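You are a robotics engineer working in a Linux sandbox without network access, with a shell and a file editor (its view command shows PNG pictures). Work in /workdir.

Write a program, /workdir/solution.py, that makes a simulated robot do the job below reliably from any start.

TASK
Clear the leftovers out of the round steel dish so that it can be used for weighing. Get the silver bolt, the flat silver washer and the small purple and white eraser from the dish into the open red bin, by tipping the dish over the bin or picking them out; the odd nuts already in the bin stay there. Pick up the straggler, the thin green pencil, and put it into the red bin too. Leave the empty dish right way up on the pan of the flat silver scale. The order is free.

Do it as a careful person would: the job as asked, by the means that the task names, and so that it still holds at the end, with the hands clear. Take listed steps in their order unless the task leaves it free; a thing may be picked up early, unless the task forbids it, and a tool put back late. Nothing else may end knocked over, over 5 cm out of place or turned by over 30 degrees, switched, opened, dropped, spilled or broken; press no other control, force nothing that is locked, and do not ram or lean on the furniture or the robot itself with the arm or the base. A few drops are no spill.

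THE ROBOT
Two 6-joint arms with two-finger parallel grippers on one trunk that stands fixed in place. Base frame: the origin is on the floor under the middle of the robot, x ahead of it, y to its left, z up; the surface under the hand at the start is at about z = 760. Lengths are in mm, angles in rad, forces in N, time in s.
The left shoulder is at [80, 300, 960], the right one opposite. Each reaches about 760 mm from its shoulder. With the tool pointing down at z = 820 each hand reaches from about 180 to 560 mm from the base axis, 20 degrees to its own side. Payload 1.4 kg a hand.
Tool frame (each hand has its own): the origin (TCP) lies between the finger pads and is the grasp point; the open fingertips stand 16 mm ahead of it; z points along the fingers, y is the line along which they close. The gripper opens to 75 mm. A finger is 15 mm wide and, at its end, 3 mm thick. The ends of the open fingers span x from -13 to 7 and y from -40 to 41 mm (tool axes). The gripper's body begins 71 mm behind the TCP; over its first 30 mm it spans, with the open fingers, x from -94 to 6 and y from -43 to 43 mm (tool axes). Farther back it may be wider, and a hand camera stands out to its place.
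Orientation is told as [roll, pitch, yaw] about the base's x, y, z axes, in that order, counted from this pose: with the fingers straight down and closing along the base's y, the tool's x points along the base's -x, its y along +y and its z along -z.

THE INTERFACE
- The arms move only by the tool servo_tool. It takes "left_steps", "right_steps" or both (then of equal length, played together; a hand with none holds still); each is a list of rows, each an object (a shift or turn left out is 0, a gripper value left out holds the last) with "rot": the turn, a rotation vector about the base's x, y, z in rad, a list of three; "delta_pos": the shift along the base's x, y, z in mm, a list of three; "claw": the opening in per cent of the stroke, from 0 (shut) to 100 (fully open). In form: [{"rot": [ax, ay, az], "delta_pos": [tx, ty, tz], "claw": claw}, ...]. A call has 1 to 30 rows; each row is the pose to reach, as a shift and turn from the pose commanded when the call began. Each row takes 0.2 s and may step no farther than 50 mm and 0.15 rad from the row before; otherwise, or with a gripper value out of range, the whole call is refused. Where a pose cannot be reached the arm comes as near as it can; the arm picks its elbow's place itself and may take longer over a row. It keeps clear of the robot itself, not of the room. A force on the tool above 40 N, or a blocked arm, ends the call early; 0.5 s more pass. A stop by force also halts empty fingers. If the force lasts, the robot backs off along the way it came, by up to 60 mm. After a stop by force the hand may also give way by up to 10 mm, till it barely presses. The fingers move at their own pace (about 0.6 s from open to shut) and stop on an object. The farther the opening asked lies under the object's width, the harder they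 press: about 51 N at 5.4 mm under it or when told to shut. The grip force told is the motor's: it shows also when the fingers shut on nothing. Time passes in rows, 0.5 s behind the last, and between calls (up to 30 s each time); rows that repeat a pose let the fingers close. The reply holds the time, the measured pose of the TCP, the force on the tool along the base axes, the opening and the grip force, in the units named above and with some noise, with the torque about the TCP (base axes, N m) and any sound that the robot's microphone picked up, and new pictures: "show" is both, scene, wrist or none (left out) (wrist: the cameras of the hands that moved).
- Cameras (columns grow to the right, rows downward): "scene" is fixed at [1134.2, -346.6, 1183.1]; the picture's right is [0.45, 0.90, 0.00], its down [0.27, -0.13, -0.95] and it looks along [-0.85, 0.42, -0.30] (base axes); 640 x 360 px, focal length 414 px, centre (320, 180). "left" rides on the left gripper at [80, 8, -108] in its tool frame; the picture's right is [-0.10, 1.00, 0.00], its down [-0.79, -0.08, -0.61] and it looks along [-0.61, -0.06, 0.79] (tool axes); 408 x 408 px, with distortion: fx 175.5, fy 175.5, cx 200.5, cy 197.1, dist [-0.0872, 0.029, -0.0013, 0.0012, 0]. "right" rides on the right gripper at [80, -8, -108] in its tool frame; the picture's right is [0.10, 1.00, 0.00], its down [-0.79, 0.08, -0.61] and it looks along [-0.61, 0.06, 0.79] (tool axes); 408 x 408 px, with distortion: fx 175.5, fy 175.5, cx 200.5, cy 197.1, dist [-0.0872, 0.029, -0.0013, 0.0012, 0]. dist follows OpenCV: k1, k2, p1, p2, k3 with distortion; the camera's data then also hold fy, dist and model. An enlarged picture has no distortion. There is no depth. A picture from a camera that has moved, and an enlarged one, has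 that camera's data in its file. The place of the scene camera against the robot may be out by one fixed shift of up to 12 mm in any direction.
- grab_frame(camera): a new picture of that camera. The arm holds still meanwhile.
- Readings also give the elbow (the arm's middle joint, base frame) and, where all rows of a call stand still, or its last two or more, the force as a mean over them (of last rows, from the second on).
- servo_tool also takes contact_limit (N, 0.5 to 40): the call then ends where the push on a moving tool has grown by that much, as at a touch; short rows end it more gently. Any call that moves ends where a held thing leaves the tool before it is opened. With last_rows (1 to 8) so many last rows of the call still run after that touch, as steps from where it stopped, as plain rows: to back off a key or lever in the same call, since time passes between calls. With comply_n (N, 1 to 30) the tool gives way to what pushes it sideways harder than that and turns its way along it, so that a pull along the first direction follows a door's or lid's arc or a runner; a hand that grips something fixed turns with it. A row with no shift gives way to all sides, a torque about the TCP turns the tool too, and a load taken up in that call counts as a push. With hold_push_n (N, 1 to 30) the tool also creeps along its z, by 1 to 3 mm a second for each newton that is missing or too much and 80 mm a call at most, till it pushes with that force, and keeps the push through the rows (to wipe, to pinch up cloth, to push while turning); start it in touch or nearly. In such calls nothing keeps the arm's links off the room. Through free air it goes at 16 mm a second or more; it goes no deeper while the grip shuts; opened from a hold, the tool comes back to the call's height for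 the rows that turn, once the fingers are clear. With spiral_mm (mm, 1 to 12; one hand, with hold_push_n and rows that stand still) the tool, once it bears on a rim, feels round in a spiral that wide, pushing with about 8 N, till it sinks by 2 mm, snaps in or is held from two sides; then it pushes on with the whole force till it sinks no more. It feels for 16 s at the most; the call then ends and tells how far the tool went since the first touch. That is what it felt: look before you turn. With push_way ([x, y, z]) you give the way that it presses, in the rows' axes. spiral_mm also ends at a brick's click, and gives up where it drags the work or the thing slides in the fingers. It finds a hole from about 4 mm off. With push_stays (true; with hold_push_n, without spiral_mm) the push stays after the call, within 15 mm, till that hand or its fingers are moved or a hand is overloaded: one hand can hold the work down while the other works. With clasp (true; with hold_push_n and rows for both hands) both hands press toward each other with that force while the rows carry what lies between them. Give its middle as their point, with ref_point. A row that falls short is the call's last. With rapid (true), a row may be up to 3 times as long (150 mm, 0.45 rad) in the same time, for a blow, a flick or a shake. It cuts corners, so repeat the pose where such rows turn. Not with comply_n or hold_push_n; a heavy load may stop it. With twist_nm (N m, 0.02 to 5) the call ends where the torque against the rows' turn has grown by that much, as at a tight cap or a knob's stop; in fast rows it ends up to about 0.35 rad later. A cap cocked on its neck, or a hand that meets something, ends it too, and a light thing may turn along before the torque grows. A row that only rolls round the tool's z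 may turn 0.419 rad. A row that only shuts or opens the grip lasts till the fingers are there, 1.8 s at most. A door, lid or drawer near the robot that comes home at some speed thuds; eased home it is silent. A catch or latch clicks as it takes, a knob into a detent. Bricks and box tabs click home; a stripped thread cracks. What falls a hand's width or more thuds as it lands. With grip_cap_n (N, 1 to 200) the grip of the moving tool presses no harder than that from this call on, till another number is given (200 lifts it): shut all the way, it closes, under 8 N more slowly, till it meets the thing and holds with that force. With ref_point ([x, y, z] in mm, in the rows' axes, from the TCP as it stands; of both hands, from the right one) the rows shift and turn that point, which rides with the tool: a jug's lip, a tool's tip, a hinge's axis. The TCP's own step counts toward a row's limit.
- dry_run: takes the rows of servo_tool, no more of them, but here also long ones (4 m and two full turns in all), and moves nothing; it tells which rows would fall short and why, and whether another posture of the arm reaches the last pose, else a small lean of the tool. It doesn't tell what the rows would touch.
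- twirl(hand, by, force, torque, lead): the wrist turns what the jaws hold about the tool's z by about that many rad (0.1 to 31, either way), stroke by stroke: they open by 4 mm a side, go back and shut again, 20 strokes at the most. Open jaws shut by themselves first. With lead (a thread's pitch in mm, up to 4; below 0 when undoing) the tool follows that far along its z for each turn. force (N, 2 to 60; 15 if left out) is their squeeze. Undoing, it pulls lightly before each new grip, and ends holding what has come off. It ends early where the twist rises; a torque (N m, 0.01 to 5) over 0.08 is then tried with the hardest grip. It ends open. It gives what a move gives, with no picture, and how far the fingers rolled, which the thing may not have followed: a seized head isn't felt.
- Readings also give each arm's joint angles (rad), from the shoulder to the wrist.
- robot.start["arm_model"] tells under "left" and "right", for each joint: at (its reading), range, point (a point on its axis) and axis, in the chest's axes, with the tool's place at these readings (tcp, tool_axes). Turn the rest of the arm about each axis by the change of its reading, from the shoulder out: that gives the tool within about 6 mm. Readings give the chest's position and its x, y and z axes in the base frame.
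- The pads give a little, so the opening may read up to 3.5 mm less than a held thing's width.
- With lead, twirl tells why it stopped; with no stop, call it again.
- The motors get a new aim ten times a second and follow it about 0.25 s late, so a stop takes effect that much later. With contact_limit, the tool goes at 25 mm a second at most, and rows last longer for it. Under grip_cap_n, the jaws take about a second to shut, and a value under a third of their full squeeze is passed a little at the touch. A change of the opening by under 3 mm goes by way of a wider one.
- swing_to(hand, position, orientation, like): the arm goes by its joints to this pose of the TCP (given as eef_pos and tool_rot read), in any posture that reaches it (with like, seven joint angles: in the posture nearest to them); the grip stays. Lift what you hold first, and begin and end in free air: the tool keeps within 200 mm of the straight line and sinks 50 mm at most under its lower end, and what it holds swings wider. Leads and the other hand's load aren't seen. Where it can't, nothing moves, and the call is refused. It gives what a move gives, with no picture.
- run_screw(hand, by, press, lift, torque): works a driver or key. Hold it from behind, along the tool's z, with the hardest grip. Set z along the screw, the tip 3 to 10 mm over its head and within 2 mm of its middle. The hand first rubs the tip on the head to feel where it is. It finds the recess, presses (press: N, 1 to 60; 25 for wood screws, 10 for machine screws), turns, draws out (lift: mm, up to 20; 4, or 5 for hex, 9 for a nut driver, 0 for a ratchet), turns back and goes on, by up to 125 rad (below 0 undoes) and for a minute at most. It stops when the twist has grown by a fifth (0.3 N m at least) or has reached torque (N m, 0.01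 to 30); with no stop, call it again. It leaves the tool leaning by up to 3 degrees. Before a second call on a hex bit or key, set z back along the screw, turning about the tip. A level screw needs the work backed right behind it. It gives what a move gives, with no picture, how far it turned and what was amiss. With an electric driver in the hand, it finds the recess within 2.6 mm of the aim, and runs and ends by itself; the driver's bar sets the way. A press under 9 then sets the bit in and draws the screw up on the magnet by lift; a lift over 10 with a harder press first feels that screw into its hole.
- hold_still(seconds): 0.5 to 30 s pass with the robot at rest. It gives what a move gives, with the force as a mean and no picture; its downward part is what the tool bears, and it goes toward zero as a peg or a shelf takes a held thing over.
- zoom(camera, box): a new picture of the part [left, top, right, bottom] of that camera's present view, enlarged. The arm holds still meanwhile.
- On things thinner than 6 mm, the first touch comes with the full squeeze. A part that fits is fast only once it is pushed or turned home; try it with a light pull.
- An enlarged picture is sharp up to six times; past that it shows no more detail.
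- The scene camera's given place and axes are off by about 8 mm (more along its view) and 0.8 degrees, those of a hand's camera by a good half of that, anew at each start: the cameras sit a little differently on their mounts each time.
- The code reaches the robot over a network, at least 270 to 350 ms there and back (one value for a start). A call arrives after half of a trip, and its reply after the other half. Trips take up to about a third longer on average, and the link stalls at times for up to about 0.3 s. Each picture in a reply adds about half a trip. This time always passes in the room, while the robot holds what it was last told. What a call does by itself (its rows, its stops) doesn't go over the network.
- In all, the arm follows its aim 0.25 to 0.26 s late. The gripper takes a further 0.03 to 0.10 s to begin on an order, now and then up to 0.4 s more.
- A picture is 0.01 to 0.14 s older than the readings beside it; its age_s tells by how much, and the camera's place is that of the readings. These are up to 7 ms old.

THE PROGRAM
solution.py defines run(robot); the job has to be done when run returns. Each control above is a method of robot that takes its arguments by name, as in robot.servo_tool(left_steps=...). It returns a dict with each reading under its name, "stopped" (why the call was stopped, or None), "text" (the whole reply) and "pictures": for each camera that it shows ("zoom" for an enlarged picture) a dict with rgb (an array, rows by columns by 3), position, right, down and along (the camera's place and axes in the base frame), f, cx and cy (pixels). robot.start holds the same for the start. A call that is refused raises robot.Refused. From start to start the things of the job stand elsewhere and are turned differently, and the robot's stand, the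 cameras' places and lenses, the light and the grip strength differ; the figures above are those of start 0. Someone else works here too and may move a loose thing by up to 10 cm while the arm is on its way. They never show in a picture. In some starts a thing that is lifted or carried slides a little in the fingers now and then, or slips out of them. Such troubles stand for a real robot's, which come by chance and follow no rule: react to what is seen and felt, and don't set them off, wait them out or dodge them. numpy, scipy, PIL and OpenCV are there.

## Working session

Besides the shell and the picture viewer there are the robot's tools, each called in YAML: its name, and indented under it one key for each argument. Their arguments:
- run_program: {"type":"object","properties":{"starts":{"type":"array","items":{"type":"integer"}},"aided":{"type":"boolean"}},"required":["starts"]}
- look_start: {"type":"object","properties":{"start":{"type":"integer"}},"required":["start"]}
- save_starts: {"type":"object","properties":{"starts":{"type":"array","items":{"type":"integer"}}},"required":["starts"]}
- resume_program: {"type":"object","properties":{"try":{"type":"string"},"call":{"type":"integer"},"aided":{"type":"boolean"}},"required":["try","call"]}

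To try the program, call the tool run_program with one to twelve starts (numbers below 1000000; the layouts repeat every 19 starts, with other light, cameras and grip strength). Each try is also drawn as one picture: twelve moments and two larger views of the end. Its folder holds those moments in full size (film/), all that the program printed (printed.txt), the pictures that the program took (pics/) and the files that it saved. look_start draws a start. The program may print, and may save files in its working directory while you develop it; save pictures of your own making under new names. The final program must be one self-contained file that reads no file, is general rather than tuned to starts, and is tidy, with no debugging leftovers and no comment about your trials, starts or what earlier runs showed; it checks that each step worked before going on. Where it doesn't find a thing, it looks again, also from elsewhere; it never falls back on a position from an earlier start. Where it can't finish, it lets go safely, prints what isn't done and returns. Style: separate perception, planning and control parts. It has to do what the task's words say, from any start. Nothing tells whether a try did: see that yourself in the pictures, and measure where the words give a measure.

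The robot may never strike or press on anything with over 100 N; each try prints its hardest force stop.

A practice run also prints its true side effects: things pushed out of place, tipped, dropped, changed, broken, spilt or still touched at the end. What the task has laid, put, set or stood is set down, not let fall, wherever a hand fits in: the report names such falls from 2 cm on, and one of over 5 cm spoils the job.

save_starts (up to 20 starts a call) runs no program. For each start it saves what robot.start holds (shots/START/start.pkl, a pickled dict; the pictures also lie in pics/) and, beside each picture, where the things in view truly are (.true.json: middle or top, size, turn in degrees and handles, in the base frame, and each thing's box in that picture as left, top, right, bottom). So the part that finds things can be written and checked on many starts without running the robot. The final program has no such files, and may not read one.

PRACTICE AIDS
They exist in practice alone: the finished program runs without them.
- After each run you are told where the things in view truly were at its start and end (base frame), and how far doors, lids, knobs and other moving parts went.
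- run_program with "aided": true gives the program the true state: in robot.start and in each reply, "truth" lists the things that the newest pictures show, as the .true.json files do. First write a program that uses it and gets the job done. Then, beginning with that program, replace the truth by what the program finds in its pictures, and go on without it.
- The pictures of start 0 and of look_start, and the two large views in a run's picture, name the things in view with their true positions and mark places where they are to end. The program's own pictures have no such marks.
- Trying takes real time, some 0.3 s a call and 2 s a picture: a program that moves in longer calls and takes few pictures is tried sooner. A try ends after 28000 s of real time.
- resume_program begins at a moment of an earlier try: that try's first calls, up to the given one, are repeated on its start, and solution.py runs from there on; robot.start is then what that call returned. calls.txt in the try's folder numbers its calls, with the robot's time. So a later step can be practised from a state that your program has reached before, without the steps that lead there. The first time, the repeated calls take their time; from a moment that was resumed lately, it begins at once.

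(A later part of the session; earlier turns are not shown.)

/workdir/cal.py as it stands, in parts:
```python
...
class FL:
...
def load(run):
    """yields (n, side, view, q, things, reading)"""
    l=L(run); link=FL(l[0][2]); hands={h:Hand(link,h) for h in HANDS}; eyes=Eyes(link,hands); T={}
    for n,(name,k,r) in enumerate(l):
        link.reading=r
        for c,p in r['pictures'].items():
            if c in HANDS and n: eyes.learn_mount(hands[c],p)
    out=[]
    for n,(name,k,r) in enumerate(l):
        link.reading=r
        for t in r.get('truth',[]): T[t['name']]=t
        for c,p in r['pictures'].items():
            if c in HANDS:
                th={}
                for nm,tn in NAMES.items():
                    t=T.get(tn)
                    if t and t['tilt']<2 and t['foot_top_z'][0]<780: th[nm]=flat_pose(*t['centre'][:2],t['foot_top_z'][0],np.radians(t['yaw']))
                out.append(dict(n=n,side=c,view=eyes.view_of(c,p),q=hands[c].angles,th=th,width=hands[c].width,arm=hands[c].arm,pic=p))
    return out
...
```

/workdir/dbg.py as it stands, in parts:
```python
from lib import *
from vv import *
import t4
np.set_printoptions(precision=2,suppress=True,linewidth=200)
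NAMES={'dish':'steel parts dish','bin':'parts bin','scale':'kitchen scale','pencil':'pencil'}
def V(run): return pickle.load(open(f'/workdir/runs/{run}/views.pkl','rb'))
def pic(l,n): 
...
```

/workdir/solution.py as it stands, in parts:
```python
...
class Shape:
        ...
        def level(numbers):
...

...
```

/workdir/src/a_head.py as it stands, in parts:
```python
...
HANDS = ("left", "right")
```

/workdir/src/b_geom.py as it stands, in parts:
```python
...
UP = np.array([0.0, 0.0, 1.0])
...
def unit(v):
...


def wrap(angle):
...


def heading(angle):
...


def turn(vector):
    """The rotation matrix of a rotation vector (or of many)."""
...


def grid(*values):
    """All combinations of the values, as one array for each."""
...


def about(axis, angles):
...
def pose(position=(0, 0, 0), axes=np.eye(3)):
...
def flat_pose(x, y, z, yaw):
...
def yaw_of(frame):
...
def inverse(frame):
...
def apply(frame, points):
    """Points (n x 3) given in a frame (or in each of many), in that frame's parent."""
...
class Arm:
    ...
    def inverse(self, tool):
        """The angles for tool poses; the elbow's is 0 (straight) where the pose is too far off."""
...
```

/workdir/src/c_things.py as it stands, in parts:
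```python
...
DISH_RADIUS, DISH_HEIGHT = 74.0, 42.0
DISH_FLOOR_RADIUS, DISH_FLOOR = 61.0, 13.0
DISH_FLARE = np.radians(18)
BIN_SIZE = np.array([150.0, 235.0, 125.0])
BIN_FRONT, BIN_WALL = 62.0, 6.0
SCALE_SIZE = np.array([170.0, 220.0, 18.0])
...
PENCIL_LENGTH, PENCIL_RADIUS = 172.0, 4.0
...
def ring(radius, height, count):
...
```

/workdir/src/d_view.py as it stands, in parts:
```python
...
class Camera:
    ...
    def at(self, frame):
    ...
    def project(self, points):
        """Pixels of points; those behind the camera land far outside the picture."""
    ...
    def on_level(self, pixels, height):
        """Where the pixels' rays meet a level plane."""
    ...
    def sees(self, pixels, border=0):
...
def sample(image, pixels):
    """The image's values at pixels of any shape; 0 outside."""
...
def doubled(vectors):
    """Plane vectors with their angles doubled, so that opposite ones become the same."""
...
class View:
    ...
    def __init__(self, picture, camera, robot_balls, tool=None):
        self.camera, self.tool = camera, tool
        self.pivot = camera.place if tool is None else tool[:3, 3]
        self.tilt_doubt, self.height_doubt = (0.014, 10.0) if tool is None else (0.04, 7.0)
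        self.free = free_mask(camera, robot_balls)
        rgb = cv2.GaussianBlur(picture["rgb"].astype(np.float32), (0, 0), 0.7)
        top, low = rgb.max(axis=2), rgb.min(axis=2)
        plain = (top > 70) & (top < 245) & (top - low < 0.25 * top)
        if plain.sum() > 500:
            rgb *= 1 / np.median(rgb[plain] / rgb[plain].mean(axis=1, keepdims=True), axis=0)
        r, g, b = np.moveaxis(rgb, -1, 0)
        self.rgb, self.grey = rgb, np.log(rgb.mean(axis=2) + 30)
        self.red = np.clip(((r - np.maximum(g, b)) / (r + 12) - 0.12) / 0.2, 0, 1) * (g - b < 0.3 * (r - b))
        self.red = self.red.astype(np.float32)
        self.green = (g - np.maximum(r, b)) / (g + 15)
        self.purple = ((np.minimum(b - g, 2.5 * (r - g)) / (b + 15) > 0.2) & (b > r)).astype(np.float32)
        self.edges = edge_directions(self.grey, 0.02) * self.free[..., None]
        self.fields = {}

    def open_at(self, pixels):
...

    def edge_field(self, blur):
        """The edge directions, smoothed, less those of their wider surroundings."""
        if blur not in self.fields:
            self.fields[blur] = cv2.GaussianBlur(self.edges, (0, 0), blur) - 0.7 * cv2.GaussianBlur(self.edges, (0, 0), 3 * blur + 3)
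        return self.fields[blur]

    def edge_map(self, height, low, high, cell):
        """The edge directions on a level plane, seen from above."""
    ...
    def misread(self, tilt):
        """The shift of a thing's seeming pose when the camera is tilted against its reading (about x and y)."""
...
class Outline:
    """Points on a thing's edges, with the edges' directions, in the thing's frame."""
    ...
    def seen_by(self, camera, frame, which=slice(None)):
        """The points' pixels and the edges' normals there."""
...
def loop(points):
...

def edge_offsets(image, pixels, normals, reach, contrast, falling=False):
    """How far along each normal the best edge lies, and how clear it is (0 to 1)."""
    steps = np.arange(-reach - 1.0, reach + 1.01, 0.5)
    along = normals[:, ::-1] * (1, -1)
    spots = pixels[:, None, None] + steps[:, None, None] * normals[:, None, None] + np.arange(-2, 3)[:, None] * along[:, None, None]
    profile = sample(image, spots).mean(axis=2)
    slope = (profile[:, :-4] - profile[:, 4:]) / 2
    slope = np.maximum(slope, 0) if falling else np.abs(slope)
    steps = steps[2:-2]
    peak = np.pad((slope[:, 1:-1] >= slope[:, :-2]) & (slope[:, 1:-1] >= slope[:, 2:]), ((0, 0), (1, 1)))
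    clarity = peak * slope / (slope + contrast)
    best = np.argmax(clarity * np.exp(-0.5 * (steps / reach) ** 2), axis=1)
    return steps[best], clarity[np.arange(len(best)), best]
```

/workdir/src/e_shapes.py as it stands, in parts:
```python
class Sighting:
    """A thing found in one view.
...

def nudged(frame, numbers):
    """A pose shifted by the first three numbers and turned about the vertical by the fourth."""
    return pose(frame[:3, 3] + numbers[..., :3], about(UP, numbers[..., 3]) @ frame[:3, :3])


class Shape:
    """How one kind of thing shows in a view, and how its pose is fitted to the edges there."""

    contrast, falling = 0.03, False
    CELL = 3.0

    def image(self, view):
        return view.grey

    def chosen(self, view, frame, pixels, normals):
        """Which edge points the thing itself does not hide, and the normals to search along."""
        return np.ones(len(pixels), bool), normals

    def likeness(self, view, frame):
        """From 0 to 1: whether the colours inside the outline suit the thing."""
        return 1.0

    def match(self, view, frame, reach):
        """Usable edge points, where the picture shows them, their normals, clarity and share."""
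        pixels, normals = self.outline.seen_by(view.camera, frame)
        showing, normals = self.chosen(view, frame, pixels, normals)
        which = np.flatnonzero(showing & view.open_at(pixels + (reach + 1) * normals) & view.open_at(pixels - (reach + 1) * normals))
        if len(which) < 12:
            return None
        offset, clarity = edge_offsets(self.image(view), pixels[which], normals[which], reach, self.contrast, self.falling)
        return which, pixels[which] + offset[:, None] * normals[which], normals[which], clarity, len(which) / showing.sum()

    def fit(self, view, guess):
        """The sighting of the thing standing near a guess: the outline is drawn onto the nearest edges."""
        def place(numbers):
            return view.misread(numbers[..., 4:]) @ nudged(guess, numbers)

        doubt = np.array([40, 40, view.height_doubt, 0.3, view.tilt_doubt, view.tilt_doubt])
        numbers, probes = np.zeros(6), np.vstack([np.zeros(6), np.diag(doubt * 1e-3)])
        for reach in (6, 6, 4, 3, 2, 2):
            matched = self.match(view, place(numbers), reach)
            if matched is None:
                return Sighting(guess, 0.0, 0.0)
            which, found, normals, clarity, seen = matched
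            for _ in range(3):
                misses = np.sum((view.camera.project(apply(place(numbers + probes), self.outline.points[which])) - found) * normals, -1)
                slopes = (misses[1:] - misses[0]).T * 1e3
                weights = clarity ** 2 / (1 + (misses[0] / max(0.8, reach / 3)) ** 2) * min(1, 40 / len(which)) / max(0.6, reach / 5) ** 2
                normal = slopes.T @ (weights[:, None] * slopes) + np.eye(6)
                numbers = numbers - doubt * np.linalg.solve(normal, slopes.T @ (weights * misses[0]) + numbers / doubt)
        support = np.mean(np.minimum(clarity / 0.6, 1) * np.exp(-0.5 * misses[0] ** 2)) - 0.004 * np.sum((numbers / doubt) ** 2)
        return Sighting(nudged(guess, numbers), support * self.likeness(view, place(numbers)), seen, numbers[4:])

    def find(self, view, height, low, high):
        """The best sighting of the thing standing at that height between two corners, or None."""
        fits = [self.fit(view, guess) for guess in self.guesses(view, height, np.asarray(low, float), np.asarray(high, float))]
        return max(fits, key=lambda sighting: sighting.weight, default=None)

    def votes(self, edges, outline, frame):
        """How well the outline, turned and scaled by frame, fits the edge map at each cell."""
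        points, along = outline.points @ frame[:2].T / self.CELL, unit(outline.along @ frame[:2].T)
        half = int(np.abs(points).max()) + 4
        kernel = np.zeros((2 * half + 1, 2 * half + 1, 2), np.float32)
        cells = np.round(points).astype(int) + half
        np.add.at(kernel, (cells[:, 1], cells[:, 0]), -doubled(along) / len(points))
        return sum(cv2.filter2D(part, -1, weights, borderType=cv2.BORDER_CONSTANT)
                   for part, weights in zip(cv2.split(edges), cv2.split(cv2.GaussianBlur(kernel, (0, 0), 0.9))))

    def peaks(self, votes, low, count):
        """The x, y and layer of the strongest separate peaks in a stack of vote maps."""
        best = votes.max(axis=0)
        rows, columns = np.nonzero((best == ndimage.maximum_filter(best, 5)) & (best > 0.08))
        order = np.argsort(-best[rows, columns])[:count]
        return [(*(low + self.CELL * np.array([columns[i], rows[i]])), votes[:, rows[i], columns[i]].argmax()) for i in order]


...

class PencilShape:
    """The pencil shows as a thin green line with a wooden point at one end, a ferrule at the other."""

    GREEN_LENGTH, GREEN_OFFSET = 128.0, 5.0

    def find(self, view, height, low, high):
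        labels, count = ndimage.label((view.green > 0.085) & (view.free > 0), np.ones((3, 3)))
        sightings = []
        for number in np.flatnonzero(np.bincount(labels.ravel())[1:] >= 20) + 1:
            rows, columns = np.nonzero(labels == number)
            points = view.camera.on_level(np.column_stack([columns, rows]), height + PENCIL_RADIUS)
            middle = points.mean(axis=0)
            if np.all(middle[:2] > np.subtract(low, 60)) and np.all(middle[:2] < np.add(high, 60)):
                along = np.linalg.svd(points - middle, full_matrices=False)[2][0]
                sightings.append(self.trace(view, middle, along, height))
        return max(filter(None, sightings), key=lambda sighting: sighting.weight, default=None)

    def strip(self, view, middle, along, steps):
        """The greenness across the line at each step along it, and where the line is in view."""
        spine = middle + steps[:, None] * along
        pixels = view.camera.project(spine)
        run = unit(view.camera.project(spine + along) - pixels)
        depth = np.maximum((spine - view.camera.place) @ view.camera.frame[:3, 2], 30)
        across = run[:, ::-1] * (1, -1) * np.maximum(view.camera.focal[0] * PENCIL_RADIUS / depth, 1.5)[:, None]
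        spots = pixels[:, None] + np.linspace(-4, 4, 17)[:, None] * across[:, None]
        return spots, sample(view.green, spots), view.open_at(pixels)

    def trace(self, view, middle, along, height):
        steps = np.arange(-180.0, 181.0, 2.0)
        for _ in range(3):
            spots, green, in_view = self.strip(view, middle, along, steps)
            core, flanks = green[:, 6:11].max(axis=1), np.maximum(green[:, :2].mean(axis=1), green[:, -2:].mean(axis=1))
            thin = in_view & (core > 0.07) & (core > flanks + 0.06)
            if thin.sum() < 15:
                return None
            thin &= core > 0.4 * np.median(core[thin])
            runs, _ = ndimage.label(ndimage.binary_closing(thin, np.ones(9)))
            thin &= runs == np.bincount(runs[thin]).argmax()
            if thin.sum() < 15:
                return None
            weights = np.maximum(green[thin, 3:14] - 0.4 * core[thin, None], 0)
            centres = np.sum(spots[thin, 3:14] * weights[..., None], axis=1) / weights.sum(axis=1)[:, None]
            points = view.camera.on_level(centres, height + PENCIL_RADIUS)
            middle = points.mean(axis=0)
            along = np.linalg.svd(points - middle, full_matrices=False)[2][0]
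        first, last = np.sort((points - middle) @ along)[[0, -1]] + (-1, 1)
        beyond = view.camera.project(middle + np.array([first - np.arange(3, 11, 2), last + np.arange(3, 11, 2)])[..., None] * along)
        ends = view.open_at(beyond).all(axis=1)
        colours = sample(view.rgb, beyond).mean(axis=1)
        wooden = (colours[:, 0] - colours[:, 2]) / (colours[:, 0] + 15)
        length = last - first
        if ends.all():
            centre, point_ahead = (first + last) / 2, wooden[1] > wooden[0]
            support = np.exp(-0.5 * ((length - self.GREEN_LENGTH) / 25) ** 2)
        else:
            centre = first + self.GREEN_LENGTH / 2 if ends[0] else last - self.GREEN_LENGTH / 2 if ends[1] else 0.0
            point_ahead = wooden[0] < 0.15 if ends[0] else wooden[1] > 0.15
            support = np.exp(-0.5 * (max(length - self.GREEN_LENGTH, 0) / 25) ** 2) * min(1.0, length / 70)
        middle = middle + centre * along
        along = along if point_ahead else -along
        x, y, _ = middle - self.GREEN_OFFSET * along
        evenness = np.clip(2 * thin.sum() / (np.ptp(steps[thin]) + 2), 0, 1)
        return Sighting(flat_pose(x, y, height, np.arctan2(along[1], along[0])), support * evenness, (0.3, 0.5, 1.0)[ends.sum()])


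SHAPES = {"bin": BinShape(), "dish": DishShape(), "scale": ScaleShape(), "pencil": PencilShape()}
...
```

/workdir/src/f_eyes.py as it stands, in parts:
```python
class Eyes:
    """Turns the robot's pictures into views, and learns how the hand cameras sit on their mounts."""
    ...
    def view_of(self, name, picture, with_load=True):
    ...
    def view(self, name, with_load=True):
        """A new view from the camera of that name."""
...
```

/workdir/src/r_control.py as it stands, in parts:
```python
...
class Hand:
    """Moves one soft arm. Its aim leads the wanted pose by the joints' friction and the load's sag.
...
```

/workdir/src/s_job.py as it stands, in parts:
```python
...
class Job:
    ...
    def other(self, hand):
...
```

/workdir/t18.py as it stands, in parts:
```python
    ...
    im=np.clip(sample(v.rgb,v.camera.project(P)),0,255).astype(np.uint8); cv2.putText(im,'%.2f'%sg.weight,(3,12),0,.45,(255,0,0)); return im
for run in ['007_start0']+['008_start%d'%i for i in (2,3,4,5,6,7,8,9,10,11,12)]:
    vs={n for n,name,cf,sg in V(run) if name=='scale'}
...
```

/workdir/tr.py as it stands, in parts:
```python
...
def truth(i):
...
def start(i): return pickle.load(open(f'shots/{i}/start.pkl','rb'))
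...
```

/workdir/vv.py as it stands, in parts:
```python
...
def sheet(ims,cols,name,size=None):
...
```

View /workdir/v/a.png

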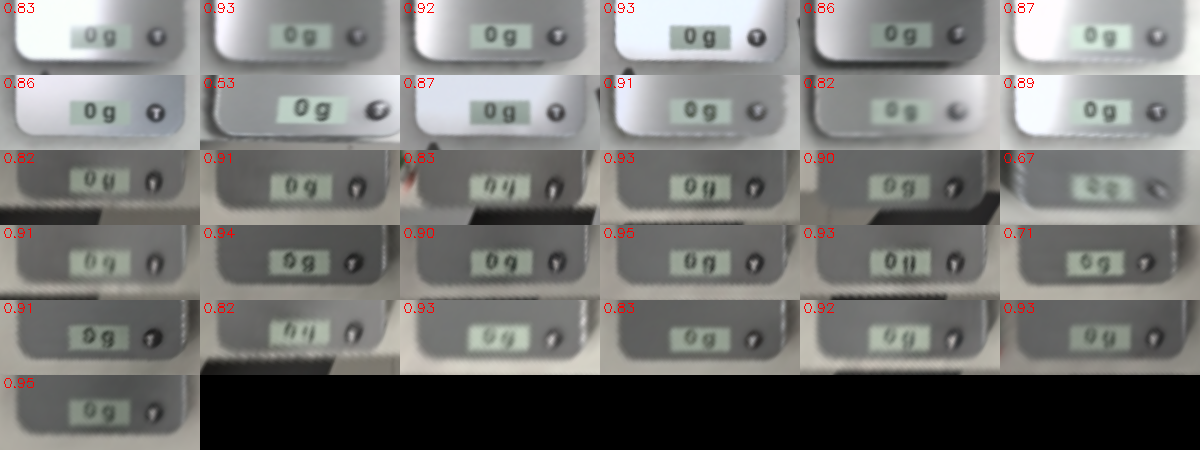

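```bash
cd /workdir && python - <<'E'
s=open('src/e_shapes.py').read()
a=s.index('class Shape:'); b=s.index('class PencilShape:')
s=s[:a]+'''class Shape:
    """How one kind of thing shows in a view. A kind gives rough guesses and fits a pose near each."""

    def find(self, view, height, low, high):
        """The best sighting of the thing standing at that height between two corners, or None."""
        fits = [self.fit(view, guess) for guess in self.guesses(view, height, np.asarray(low, float), np.asarray(high, float))]
        return max(filter(None, fits), key=lambda sighting: sighting.weight, default=None)


class SteelShape(Shape):
    """A thing that mirrors its surroundings. Poses are sampled to find the one that lies best on the edges."""

    CELL, CLEAR = 3.0, 0.45

    def showing(self, view, frame):
        """Which points of the outline the thing itself does not hide."""
        return np.arange(len(self.outline.points))

    def search(self, view, place, spread):
        """The numbers, about spread from 0, for which place(numbers) fits best; the support; the share seen."""
        random, which = np.random.default_rng(0), self.showing(view, place(np.zeros(6)))
        draws = random.normal(size=(4000, 6))
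        for blur, keep, jitter, step in ((3.5, 150, 0.25, 3), (2.5, 60, 0.12, 2), (1.5, 30, 0.06, 2), (1.0, 15, 0.03, 1), (1.0, 1, 0, 1)):
            pixels, normals = self.outline.seen_by(view.camera, place(draws * spread), which[::step])
            scores = np.sum(sample(view.edge_field(blur), pixels) * doubled(normals), axis=-1).mean(axis=-1)
            scores -= 0.002 * np.sum(draws ** 2, axis=1)
            best = np.argsort(-scores)[:keep]
            draws = np.vstack([draws[best], np.repeat(draws[best], 1200 // keep, axis=0) + jitter * random.normal(size=(1200, 6))])
        numbers, seen = draws[0] * spread, view.open_at(pixels[best[0]]).mean()
        return numbers, scores[best[0]] / self.CLEAR / max(seen, 0.3) * self.likeness(view, place(numbers)), seen

    def fit(self, view, guess, reach=12.0):
        spread = np.array([reach, reach, view.height_doubt, self.YAW_DOUBT, view.tilt_doubt, view.tilt_doubt])
        numbers, support, seen = self.search(view, lambda numbers: view.misread(numbers[..., 4:]) @ nudged(guess, numbers), spread)
        return Sighting(nudged(guess, numbers), support, seen, numbers[4:])

    def votes(self, edges, frame):
        """How well the thing's top edge, turned and scaled by frame, fits the edge map at each cell."""
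        points, along = self.top.points @ frame[:2].T / self.CELL, unit(self.top.along @ frame[:2].T)
        half = int(np.abs(points).max()) + 4
        kernel = np.zeros((2 * half + 1, 2 * half + 1, 2), np.float32)
        cells = np.round(points).astype(int) + half
        np.add.at(kernel, (cells[:, 1], cells[:, 0]), -doubled(along) / len(points))
        return sum(cv2.filter2D(part, -1, weights, borderType=cv2.BORDER_CONSTANT)
                   for part, weights in zip(cv2.split(edges), cv2.split(cv2.GaussianBlur(kernel, (0, 0), 0.9))))

    def peaks(self, votes, low, count):
        """The x, y and layer of the strongest separate peaks in a stack of vote maps."""
        best = votes.max(axis=0)
        rows, columns = np.nonzero((best == ndimage.maximum_filter(best, 5)) & (best > 0.08))
        order = np.argsort(-best[rows, columns])[:count]
        return [(*(low + self.CELL * np.array([columns[i], rows[i]])), votes[:, rows[i], columns[i]].argmax()) for i in order]


def colourless_share(view, points):
    """The share of the visible points where the picture has hardly any colour and is not black."""
    colours = view.values(view.rgb, points)
    if len(colours) == 0:
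        return 0.0
    return np.mean((np.ptp(colours, axis=1) < 0.25 * colours.max(axis=1)) & (colours.max(axis=1) > 35))


class DishShape(SteelShape):
    YAW_DOUBT = 0.0
    top = Outline([loop(ring(DISH_RADIUS, DISH_HEIGHT - 1, 144))], 20)
    outline = Outline([loop(ring(DISH_RADIUS, DISH_HEIGHT - 1, 72)), loop(ring(62, 9, 40)), loop(ring(63, 9, 40))], 20)

    def sight_lines(self, view, frame, points):
        """The ways from points of the dish to the camera, and how far from its axis they pass the rim's level."""
        to_eye = apply(inverse(frame), view.camera.place[None])[0] - points
        at_rim = points + to_eye * ((DISH_HEIGHT - points[..., 2:]) / np.maximum(to_eye[..., 2:], 1.0))
        return to_eye, np.hypot(at_rim[..., 0], at_rim[..., 1])

    def showing(self, view, frame):
        """The rim, the floor's edge where it shows inside the rim, and the wall's foot where it shows outside."""
        points, line = self.outline.points, self.outline.line
        to_eye, radius = self.sight_lines(view, frame, points)
        facing = np.sum(to_eye * (unit(points * (1, 1, 0)) - UP * np.tan(DISH_FLARE)), axis=1) > 0
        return np.flatnonzero((line == 0) | ((line == 1) & (radius < DISH_RADIUS - 5)) | ((line == 2) & facing & (radius > DISH_RADIUS + 5)))

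    def likeness(self, view, frame):
        inside = np.vstack([ring(radius, DISH_HEIGHT, 16) for radius in (30, 50, 65)])
        return np.clip(colourless_share(view, apply(frame, inside)) / 0.65, 0, 1)

    def guesses(self, view, height, low, high):
        edges = view.edge_map(height + DISH_HEIGHT, low - 90, high + 90, self.CELL)
        votes = np.array([self.votes(edges, np.eye(3) * size) for size in (0.93, 0.965, 1.0, 1.035, 1.07)])
        return [flat_pose(x, y, height, 0) for x, y, _ in self.peaks(votes, low - 90, 7)]

    def fit_held(self, view, grip, swing):
        """The grip with which the dish hangs in the fingers, and how well the picture bears it out."""
        def held(numbers):
            return pose(numbers[..., :3], turn(numbers[..., 3:])) @ inverse(grip)

        numbers, support, seen = self.search(view, lambda numbers: view.tool @ held(numbers), np.array([4, 2, 4, 0.05, swing, 0.05]))
        return inverse(held(numbers)), support * min(1.0, seen / 0.6)

    def contents(self, view, frame):
        """The points, in the base frame, where something shows on the dish's floor."""
        floor = np.stack([*np.meshgrid(*[np.arange(-64.0, 65)] * 2), np.full((129, 129), DISH_FLOOR)], axis=-1)
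        pixels = view.camera.project(apply(frame, floor))
        usable = view.open_at(pixels) & (self.sight_lines(view, frame, floor)[1] < DISH_RADIUS - 10) & (np.hypot(*floor.T[:2]) < 52)
        grey = sample(view.grey, pixels)
        detail = np.abs(cv2.GaussianBlur(grey, (0, 0), 1.0) - cv2.GaussianBlur(grey, (0, 0), 2.5))
        return apply(frame, floor[usable & ((detail > 0.03) | (sample(view.purple, pixels) > 0.5))])


class ScaleShape(SteelShape):
    YAW_DOUBT = 0.05
    EDGE = loop(np.vstack([(SCALE_SIZE / (2, 2, 1) - (19, 19, 1)) * (x, y, 1) + 19 * heading((k + np.linspace(0, 1, 5)) * np.pi / 2)
                           for k, (x, y) in enumerate(((1, 1), (-1, 1), (-1, -1), (1, -1)))]))
    DISPLAY = loop(np.array([(-30, -99, 18), (30, -99, 18), (30, -75, 18), (-30, -75, 18)]))
    BUTTON = loop(ring(9, 20, 10) + (55, -87, 0))
    top = Outline([EDGE], 3)
    outline = Outline([EDGE, DISPLAY, BUTTON], 7)

    def likeness(self, view, frame):
        """The face is plain grey, with a greenish display at its front."""
        face = view.values(view.tint, apply(frame, np.column_stack(grid(np.linspace(-70, 70, 6), np.linspace(-65, 95, 7), (18,)))))
        display = view.values(view.tint, apply(frame, np.column_stack(grid(np.linspace(-25, 25, 8), (-94, -87, -80), (18,)))))
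        if len(face) < 8:
            return 0.0
        marked = 0.8 if len(display) < 12 else np.clip(0.4 + (display.mean() - np.median(face)) / 0.04, 0.4, 1)
        return np.clip(np.mean(np.abs(face) < 0.05) / 0.85, 0, 1) ** 2 * marked

    def guesses(self, view, height, low, high):
        edges = view.edge_map(height + SCALE_SIZE[2], low - 140, high + 140, self.CELL)
        layers = list(itertools.product(np.radians(np.arange(0, 180, 4)), (0.95, 1.0, 1.05)))
        votes = np.array([self.votes(edges, about(UP, yaw) * size) for yaw, size in layers])
        return [flat_pose(x, y, height, layers[layer][0] + flip) for x, y, layer in self.peaks(votes, low - 140, 5) for flip in (0, np.pi)]


class BinShape(Shape):
    """The bin is fitted by the outline of the red patch that it makes."""

    corners = np.array([(x * (BIN_SIZE[0] / 2 - BIN_TAPER * (1 - z)), y * (BIN_SIZE[1] / 2 - BIN_TAPER * (1 - z)), z * BIN_SIZE[2])
                        for x, y, z in itertools.product((-1, 1), (-1, 1), (0, 1))])
    lip = corners[[0, 4]] + (corners[[1, 5]] - corners[[0, 4]]) * BIN_FRONT / BIN_SIZE[2]
    outline = Outline([corners[[0, 1, 3, 7, 5, 4, 6, 2, 0, 4]], corners[[2, 3]], corners[[6, 7]], lip], 8)
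    FACES = np.array([np.vstack([corners[[4, 0]], lip]), corners[[0, 1, 3, 2]], corners[[4, 5, 7, 6]],
                      corners[[2, 3, 7, 6]], corners[[0, 2, 6, 4]]])
    LABEL = np.array([[(-55, -116, 28), (55, -116, 28), (55, -116, 55), (-55, -116, 55)]], float)

    def cover(self, camera, frame, faces, shrink=1):
        """The mask of the pixels that the faces fill, in a picture shrunk by that much."""
        mask = np.zeros(camera.size[::-1] // shrink, np.uint8)
        share = np.arange(4)[:, None] / 4
        rims = (faces[:, :, None] * (1 - share) + np.roll(faces, -1, axis=1)[:, :, None] * share).reshape(len(faces), -1, 3)
        for rim in camera.project(apply(frame, rims)):
            rim = rim[rim[:, 0] > -9000]
            if len(rim) > 2:
                cv2.fillPoly(mask, [np.round((rim + 0.5) / shrink * 4 - 2).astype(np.int32)], 1, shift=2)
        return mask

    def red_patch(self, view):
        """The large red patches and the mask of usable pixels, both at half size."""
        free = cv2.resize(view.free, None, fx=0.5, fy=0.5, interpolation=cv2.INTER_AREA) > 0.99
        red = cv2.resize(view.red, None, fx=0.5, fy=0.5, interpolation=cv2.INTER_AREA) > 0.5
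        labels, count = ndimage.label(ndimage.binary_dilation(red, iterations=2))
        sizes = np.bincount(labels[red], minlength=count + 1)
        return red & free & (sizes[labels] >= max(0.15 * sizes.max(), 60)), free

    def overlap(self, view, frame, red, free):
        """How well the red patch and the bin at that pose cover each other, from 0 to 1."""
        cover = self.cover(view.camera, frame, self.FACES, 2)
        if apply(inverse(frame), view.camera.place[None])[0, 1] < -BIN_SIZE[1] / 2:
            cover &= 1 - self.cover(view.camera, frame, self.LABEL, 2)
        cover = (cover > 0) & free
        return (cover & red).sum() / max((cover | red).sum(), 1)

    def guesses(self, view, height, low, high):
        red, free = self.red_patch(view)
        if red.sum() < 150:
            return []
        middle = view.camera.on_level(2 * np.argwhere(red).mean(axis=0)[::-1], height + 60)
        found = []
        for yaw in np.radians(np.arange(0, 360, 30)):
            state = np.array([middle[0], middle[1], yaw])
            score = self.overlap(view, flat_pose(*state[:2], height, yaw), red, free)
            for size in (32, 16, 8, 4):
                for _ in range(4):
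                    trials = state + np.vstack([np.eye(3), -np.eye(3)]) * (size, size, size / 130)
                    scores = [self.overlap(view, flat_pose(x, y, height, angle), red, free) for x, y, angle in trials]
                    if max(scores) <= score:
                        break
                    state, score = trials[np.argmax(scores)], max(scores)
            found.append((score, state))
        found.sort(key=lambda entry: -entry[0])
        frames = [flat_pose(x, y, height, yaw) for _, (x, y, yaw) in found[:4]]
        return frames + [frames[0] @ flat_pose(0, 0, 0, np.pi)]

    def match(self, view, frame, reach):
        """The points on the bin's contour, where the picture shows them, their normals, clarity and share."""
        pixels, normals = self.outline.seen_by(view.camera, frame)
        cover = self.cover(view.camera, frame, self.FACES).astype(np.float32)
        inward = sample(cover, pixels + 3 * normals) - sample(cover, pixels - 3 * normals)
        contour, normals = np.abs(inward) > 0.7, -normals * np.sign(inward)[:, None]
        which = np.flatnonzero(contour & view.open_at(pixels + (reach + 1) * normals) & view.open_at(pixels - (reach + 1) * normals))
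        if len(which) < 12:
            return None
        offset, clarity = falling_edges(view.red, pixels[which], normals[which], reach)
        seen = len(which) / (contour.sum() + np.sum(~view.camera.sees(pixels, 3)) / 2)
        return which, pixels[which] + offset[:, None] * normals[which], normals[which], clarity, seen

    def fit(self, view, guess):
        """Draws the contour from a guess onto the nearest edges of the red."""
        def place(numbers):
            return view.misread(numbers[..., 4:]) @ nudged(guess, numbers)

        doubt = np.array([40, 40, view.height_doubt, 0.3, view.tilt_doubt, view.tilt_doubt])
        numbers, probes = np.zeros(6), np.vstack([np.zeros(6), np.diag(doubt * 1e-3)])
        for reach in (9, 6, 6, 4, 3, 2, 2):
            matched = self.match(view, place(numbers), reach)
            if matched is None:
                return None
            which, found, normals, clarity, seen = matched
            for _ in range(3):
                misses = np.sum((view.camera.project(apply(place(numbers + probes), self.outline.points[which])) - found) * normals, -1)
                slopes = (misses[1:] - misses[0]).T * 1e3
                weights = clarity ** 2 / (1 + (misses[0] / max(0.8, reach / 3)) ** 2) * min(1, 40 / len(which)) / max(0.6, reach / 5) ** 2
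                normal = slopes.T @ (weights[:, None] * slopes) + np.eye(6)
                numbers = numbers - doubt * np.linalg.solve(normal, slopes.T @ (weights * misses[0]) + numbers / doubt)
        support = np.mean(np.minimum(clarity / 0.6, 1) * np.exp(-0.5 * misses[0] ** 2)) - 0.004 * np.sum((numbers / doubt) ** 2)
        likeness = np.clip(self.overlap(view, place(numbers), *self.red_patch(view)) / 0.95, 0, 1) ** 3
        return Sighting(nudged(guess, numbers), support * likeness, seen, numbers[4:])


'''+s[b:]
a=s.index('class PencilShape:'); b=s.index('    def strip(self')
s=s[:a]+'''class PencilShape(Shape):
    """The pencil shows as a thin green line with a wooden point at one end, a ferrule at the other."""

    GREEN_LENGTH, GREEN_OFFSET = 128.0, 5.0

    def guesses(self, view, height, low, high):
        labels, _ = ndimage.label((view.green > 0.085) & (view.free > 0), np.ones((3, 3)))
        for number in np.flatnonzero(np.bincount(labels.ravel())[1:] >= 20) + 1:
            points = view.camera.on_level(np.argwhere(labels == number)[:, ::-1], height + PENCIL_RADIUS)
            middle, along = line_through(points)
            if np.all(middle[:2] > low - 60) and np.all(middle[:2] < high + 60):
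                yield flat_pose(*middle[:2], height, np.arctan2(along[1], along[0]))

'''+s[b:]
s=s.replace('''    def trace(self, view, middle, along, height):
        steps = np.arange(-180.0, 181.0, 2.0)
''','''    def fit(self, view, guess):
        middle, along, height = guess[:3, 3] + UP * PENCIL_RADIUS, guess[:3, 0], guess[2, 3]
        steps = np.arange(-180.0, 181.0, 2.0)
''')
s=s.replace('''            middle = points.mean(axis=0)
            along = np.linalg.svd(points - middle, full_matrices=False)[2][0]
        first,''','''            middle, along = line_through(points)
        first,''')
s=s.replace("support = np.exp(-0.5 * ((length - self.GREEN_LENGTH) / 25) ** 2)","support = np.exp(-0.5 * (np.log(length / self.GREEN_LENGTH) / doubt) ** 2)")
s=s.replace("support = np.exp(-0.5 * (max(length - self.GREEN_LENGTH, 0) / 25) ** 2) * min(1.0, length / 70)","support = np.exp(-0.5 * (np.log(max(length / self.GREEN_LENGTH, 1)) / doubt) ** 2) * min(1.0, length / 50)")
s=s.replace("        length = last - first\n","        length, doubt = last - first, 0.2 if view.tool is None else 0.35\n")
s=s.replace('''def nudged(frame''','''def line_through(points):
    """The middle and the direction of the straight line that fits the points best."""
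    middle = points.mean(axis=0)
    return middle, np.linalg.svd(points - middle, full_matrices=False)[2][0]


def nudged(frame''')
open('src/e_shapes.py','w').write(s)
s=open('src/d_view.py').read()
s=s.replace('''        self.green = (g - np.maximum(r, b)) / (g + 15)
''','''        self.green, self.tint = (g - np.maximum(r, b)) / (g + 15), (g - (r + b) / 2) / (g + 15)
''')
s=s.replace('''    def edge_field(self''','''    def values(self, image, points):
        """The image's values at those of the points that are in sight."""
        pixels = self.camera.project(points)
        return sample(image, pixels)[self.open_at(pixels)]

    def edge_field(self''')
a=s.index('def edge_offsets')
s=s[:a]+'''def falling_edges(image, pixels, normals, reach):
    """How far along each normal the image falls off best, and how clearly (0 to 1)."""
    steps = np.arange(-reach - 1.0, reach + 1.01, 0.5)
    along = normals[:, ::-1] * (1, -1)
    spots = pixels[:, None, None] + steps[:, None, None] * normals[:, None, None] + np.arange(-2, 3)[:, None] * along[:, None, None]
    profile = sample(image, spots).mean(axis=2)
    slope, steps = np.maximum(profile[:, :-4] - profile[:, 4:], 0) / 2, steps[2:-2]
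    peak = np.pad((slope[:, 1:-1] >= slope[:, :-2]) & (slope[:, 1:-1] >= slope[:, 2:]), ((0, 0), (1, 1)))
    clarity = peak * slope / (slope + 0.1)
    best = np.argmax(clarity * np.exp(-0.5 * (steps / reach) ** 2), axis=1)
    return steps[best], clarity[np.arange(len(best)), best]
'''
open('src/d_view.py','w').write(s)
s=open('src/c_things.py').read()
s=s.replace("BIN_FRONT, BIN_WALL = 62.0, 6.0","BIN_FRONT, BIN_WALL, BIN_TAPER = 66.0, 6.0, 4.0")
open('src/c_things.py','w').write(s)
E
cat > t19.py <<'E'
from cal import *
from tr import *
import time
def err(sg,t,name):
    if sg is None: return np.array([0,0,99,99,99,99.])
    y=0 if name=='dish' else np.degrees(wrap(yaw_of(sg.frame)-yaw_of(t)))
    if name=='pencil': y=(y+90)%180-90
    return np.array([sg.weight,sg.seen,*(sg.frame-t)[:3,3],y])
def rep(name,E,lab):
    E=np.array(E); print(name,'n',len(E),'w min/med %.2f %.2f'%(E[:,0].min(),np.median(E[:,0])),'rms',np.sqrt(np.mean(E[:,2:]**2,0)).round(1))
    for e,l in zip(E,lab):
        if np.hypot(*e[2:4])>lim or abs(e[5])>5 or e[0]<.45: print('    ',l,e.round(2))
if 'scene' in sys.argv:
  lim=30;R={n:[] for n in SHAPES}
  for i in range(38):
    s=start(i); link=FL(s); hands={h:Hand(link,h) for h in HANDS}; v=Eyes(link,hands).view_of('scene',s['pictures']['scene']); T={t['name']:t for t in truth(i)}
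    for n,S in SHAPES.items():
        t=T[NAMES[n]]; R[n].append(err(S.find(v,760,(-100,-500),(750,720)),flat_pose(*t['centre'][:2],760,np.radians(t['yaw'])),n))
  for n in R: rep(n,R[n],range(38))
if 'hand' in sys.argv:
  lim=18;R={n:[] for n in SHAPES}; lab={n:[] for n in SHAPES}
  for run in ['007_start0']+['008_start%d'%i for i in range(1,13)]:
    vs={n:name for n,name,cf,sg in V(run)}
    for d in load(run):
        n=vs.get(d['n'])
        if n in('bin','scale','pencil') and n in d['th']:
            t=d['th'][n]; R[n].append(err(SHAPES[n].find(d['view'],760,t[:2,3]-130,t[:2,3]+130),t,n)); lab[n].append('%s:%d'%(run[9:],d['n']))
  for n in R:
    if R[n]: rep(n,R[n],lab[n])
E
(python t19.py scene > v/s.txt &  python t19.py hand; wait; cat v/s.txt)
```

```text
bin n 38 w min/med 0.53 0.66 rms [7.2 5.7 5.8 1.6]
scale n 12 w min/med 0.62 1.18 rms [5.6 8.8 8.1 1.3]
     6:35 [  1.1    1.    -8.   -21.31  10.05  -1.82]
pencil n 32 w min/med 0.00 0.94 rms [27.3 26.3 24.8 24.8]
     1:8 [ 0.17  1.   33.27 -1.94  0.   -0.06]
     1:12 [ 0.91  1.   -8.14 17.05  0.    0.25]
     1:15 [  0.68   1.   -16.74  18.42   0.    -0.15]
     3:17 [ 0.  0. 99. 99. 99. 99.]
     5:19 [ 0.  0. 99. 99. 99. 99.]
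     6:8 [  0.98   1.    -3.01 -21.58   0.    -2.54]
     9:8 [  0.17   1.   -28.97   2.97   0.    -1.31]
     11:8 [ 0.44  1.   20.6   3.04  0.    2.4 ]
bin n 38 w min/med 0.13 0.68 rms [29.5 22.3  6.6 36.8]
     4 [   0.6     0.83   -7.64   -3.02    8.87 -178.8 ]
     7 [   0.21    1.   -162.46  -12.73   -3.14 -138.83]
     8 [ 0.39  0.94  2.77 10.89 -2.64  0.68]
     19 [ 0.39  0.99  0.09 25.07 -3.91 -0.68]
     21 [ 0.66  0.59 33.36 -4.6  17.63 -0.19]
     23 [  0.43   0.66  -3.74 -11.09  12.36  -0.39]
     24 [   0.13    1.     52.51 -116.34   11.4    -9.64]
     29 [ 0.29  1.   -2.17 -8.85 14.93 -0.01]
     30 [  0.43   0.88   1.84 -20.8    1.46  -3.13]
     36 [  0.32   0.86  14.55 -21.33   6.51  -0.83]
dish n 38 w min/med 0.61 0.95 rms [ 39.8 113.2   5.9   0. ]
     15 [  0.87   1.   -23.91  30.4    0.2    0.  ]
     21 [  0.73   1.     8.59 -36.05  -2.78   0.  ]
     37 [   0.71    1.    237.23 -693.57   -5.2     0.  ]
scale n 38 w min/med 0.37 1.06 rms [40.5 41.5  6.1 19. ]
     5 [   0.37    1.    243.67 -115.13   16.09  -77.48]
     21 [  1.03   0.86  18.26 -24.32  -4.88  -0.58]
     37 [  0.68   1.    -8.3  218.11  -2.39  87.43]
pencil n 38 w min/med 0.00 0.97 rms [65.3 43.7  0.  17.8]
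     4 [  0.93   1.   -33.55  12.62   0.     1.25]
     7 [  0.83   1.   -40.31 -15.38   0.    -0.35]
     9 [  1.     1.    31.43 -20.46   0.     0.67]
     15 [  0.93   1.   -26.53  28.41   0.     0.51]
     16 [  0.9    1.   -21.74  39.28   0.    -0.66]
     21 [  0.     1.   261.19 142.38   0.    88.85]
     23 [  0.88   1.   -33.99  20.66   0.     1.24]
     29 [  0.93   1.   -13.61  28.81   0.     0.91]
     31 [ 0.96  1.    4.92 39.11  0.   -0.65]
     33 [  0.02   1.   -17.22  35.41   0.    -2.49]
     37 [  0.     1.   288.46 202.51   0.   -64.58]
```

```bash
cd /workdir && cat > t20.py <<'E'
from cal import *
from tr import *
ims=[start(i)['pictures']['scene']['rgb'] for i in (5,21,37,24)]
a=np.vstack([np.hstack(ims[:2]),np.hstack(ims[2:])])
ps=[cv2.resize(pic(L(r),n)[1]['rgb'][:260],(320,204)) for r,n in (('008_start1',8),('008_start9',8),('008_start3',17),('008_start5',19))]
cv2.imwrite('v/a.png',np.vstack([a,np.hstack(ps)])[:,:,::-1])
E
python t20.py
```

```text
(no output)
```

View /workdir/v/a.png

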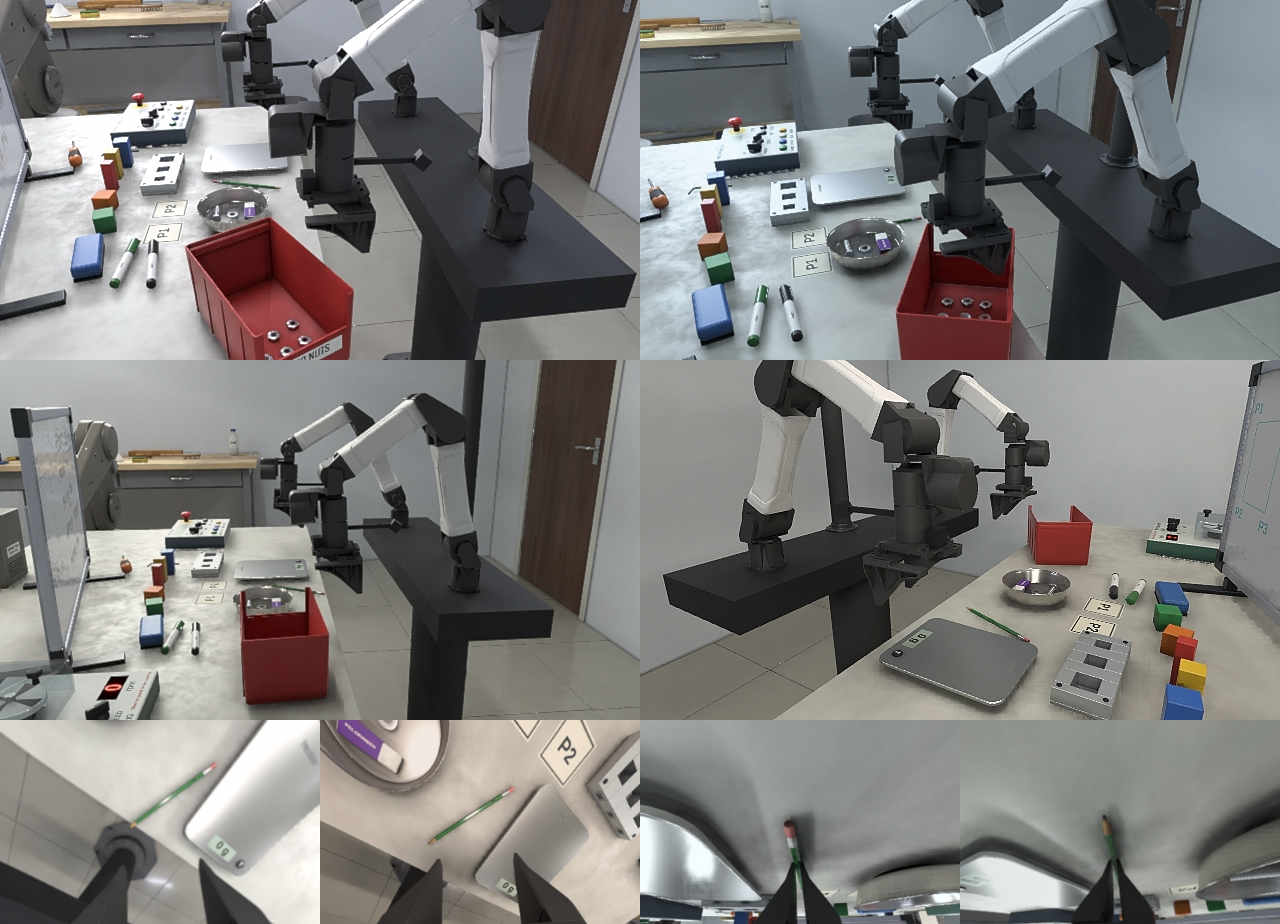

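```bash
cd /workdir && python - <<'E'
s=open('src/e_shapes.py').read()
s=s.replace("ndimage.binary_closing(thin, np.ones(9))","ndimage.binary_closing(thin, np.ones(21))")
s=s.replace("if thin.sum() < 15:","if thin.sum() < 8:")
s=s.replace("evenness = np.clip(2 * thin.sum() / (np.ptp(steps[thin]) + 2), 0, 1)","evenness = np.clip(2.6 * thin.sum() / (np.ptp(steps[thin]) + 2), 0, 1)")
open('src/e_shapes.py','w').write(s)
E
python t19.py hand | tail -7; cat > t21.py <<'E'
from cal import *
ims=[]
for run in ['007_start0']+['008_start%d'%i for i in (4,6,7,9,11,12)]:
    ns=[int(l.split()[0]) for l in open(f'runs/{run}/out.txt') if ' held ' in l]
    l=L(run)
    for n in ns[:4]:
        im=cv2.resize(pic(l,n)[1]['rgb'][:300],(272,200)); cv2.putText(im,f'{run[9:]}:{n}',(3,12),0,.45,(255,255,0)); ims.append(im)
    while len(ims)%4: ims.append(im*0)
sheet(ims[:20],4,'v/a.png')
E
python t21.py
```

```text
scale n 12 w min/med 0.62 1.18 rms [5.6 8.8 8.1 1.3]
     6:35 [  1.1    1.    -8.   -21.31  10.05  -1.82]
pencil n 32 w min/med 0.00 0.97 rms [18.9 19.8 17.5 17.5]
     1:12 [ 0.91  1.   -8.14 17.05  0.    0.25]
     3:17 [ 0.  0. 99. 99. 99. 99.]
     5:19 [  0.4    0.5    4.73 -10.27   0.    -1.17]
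     6:8 [  0.98   1.    -3.01 -21.58   0.    -2.54]
```

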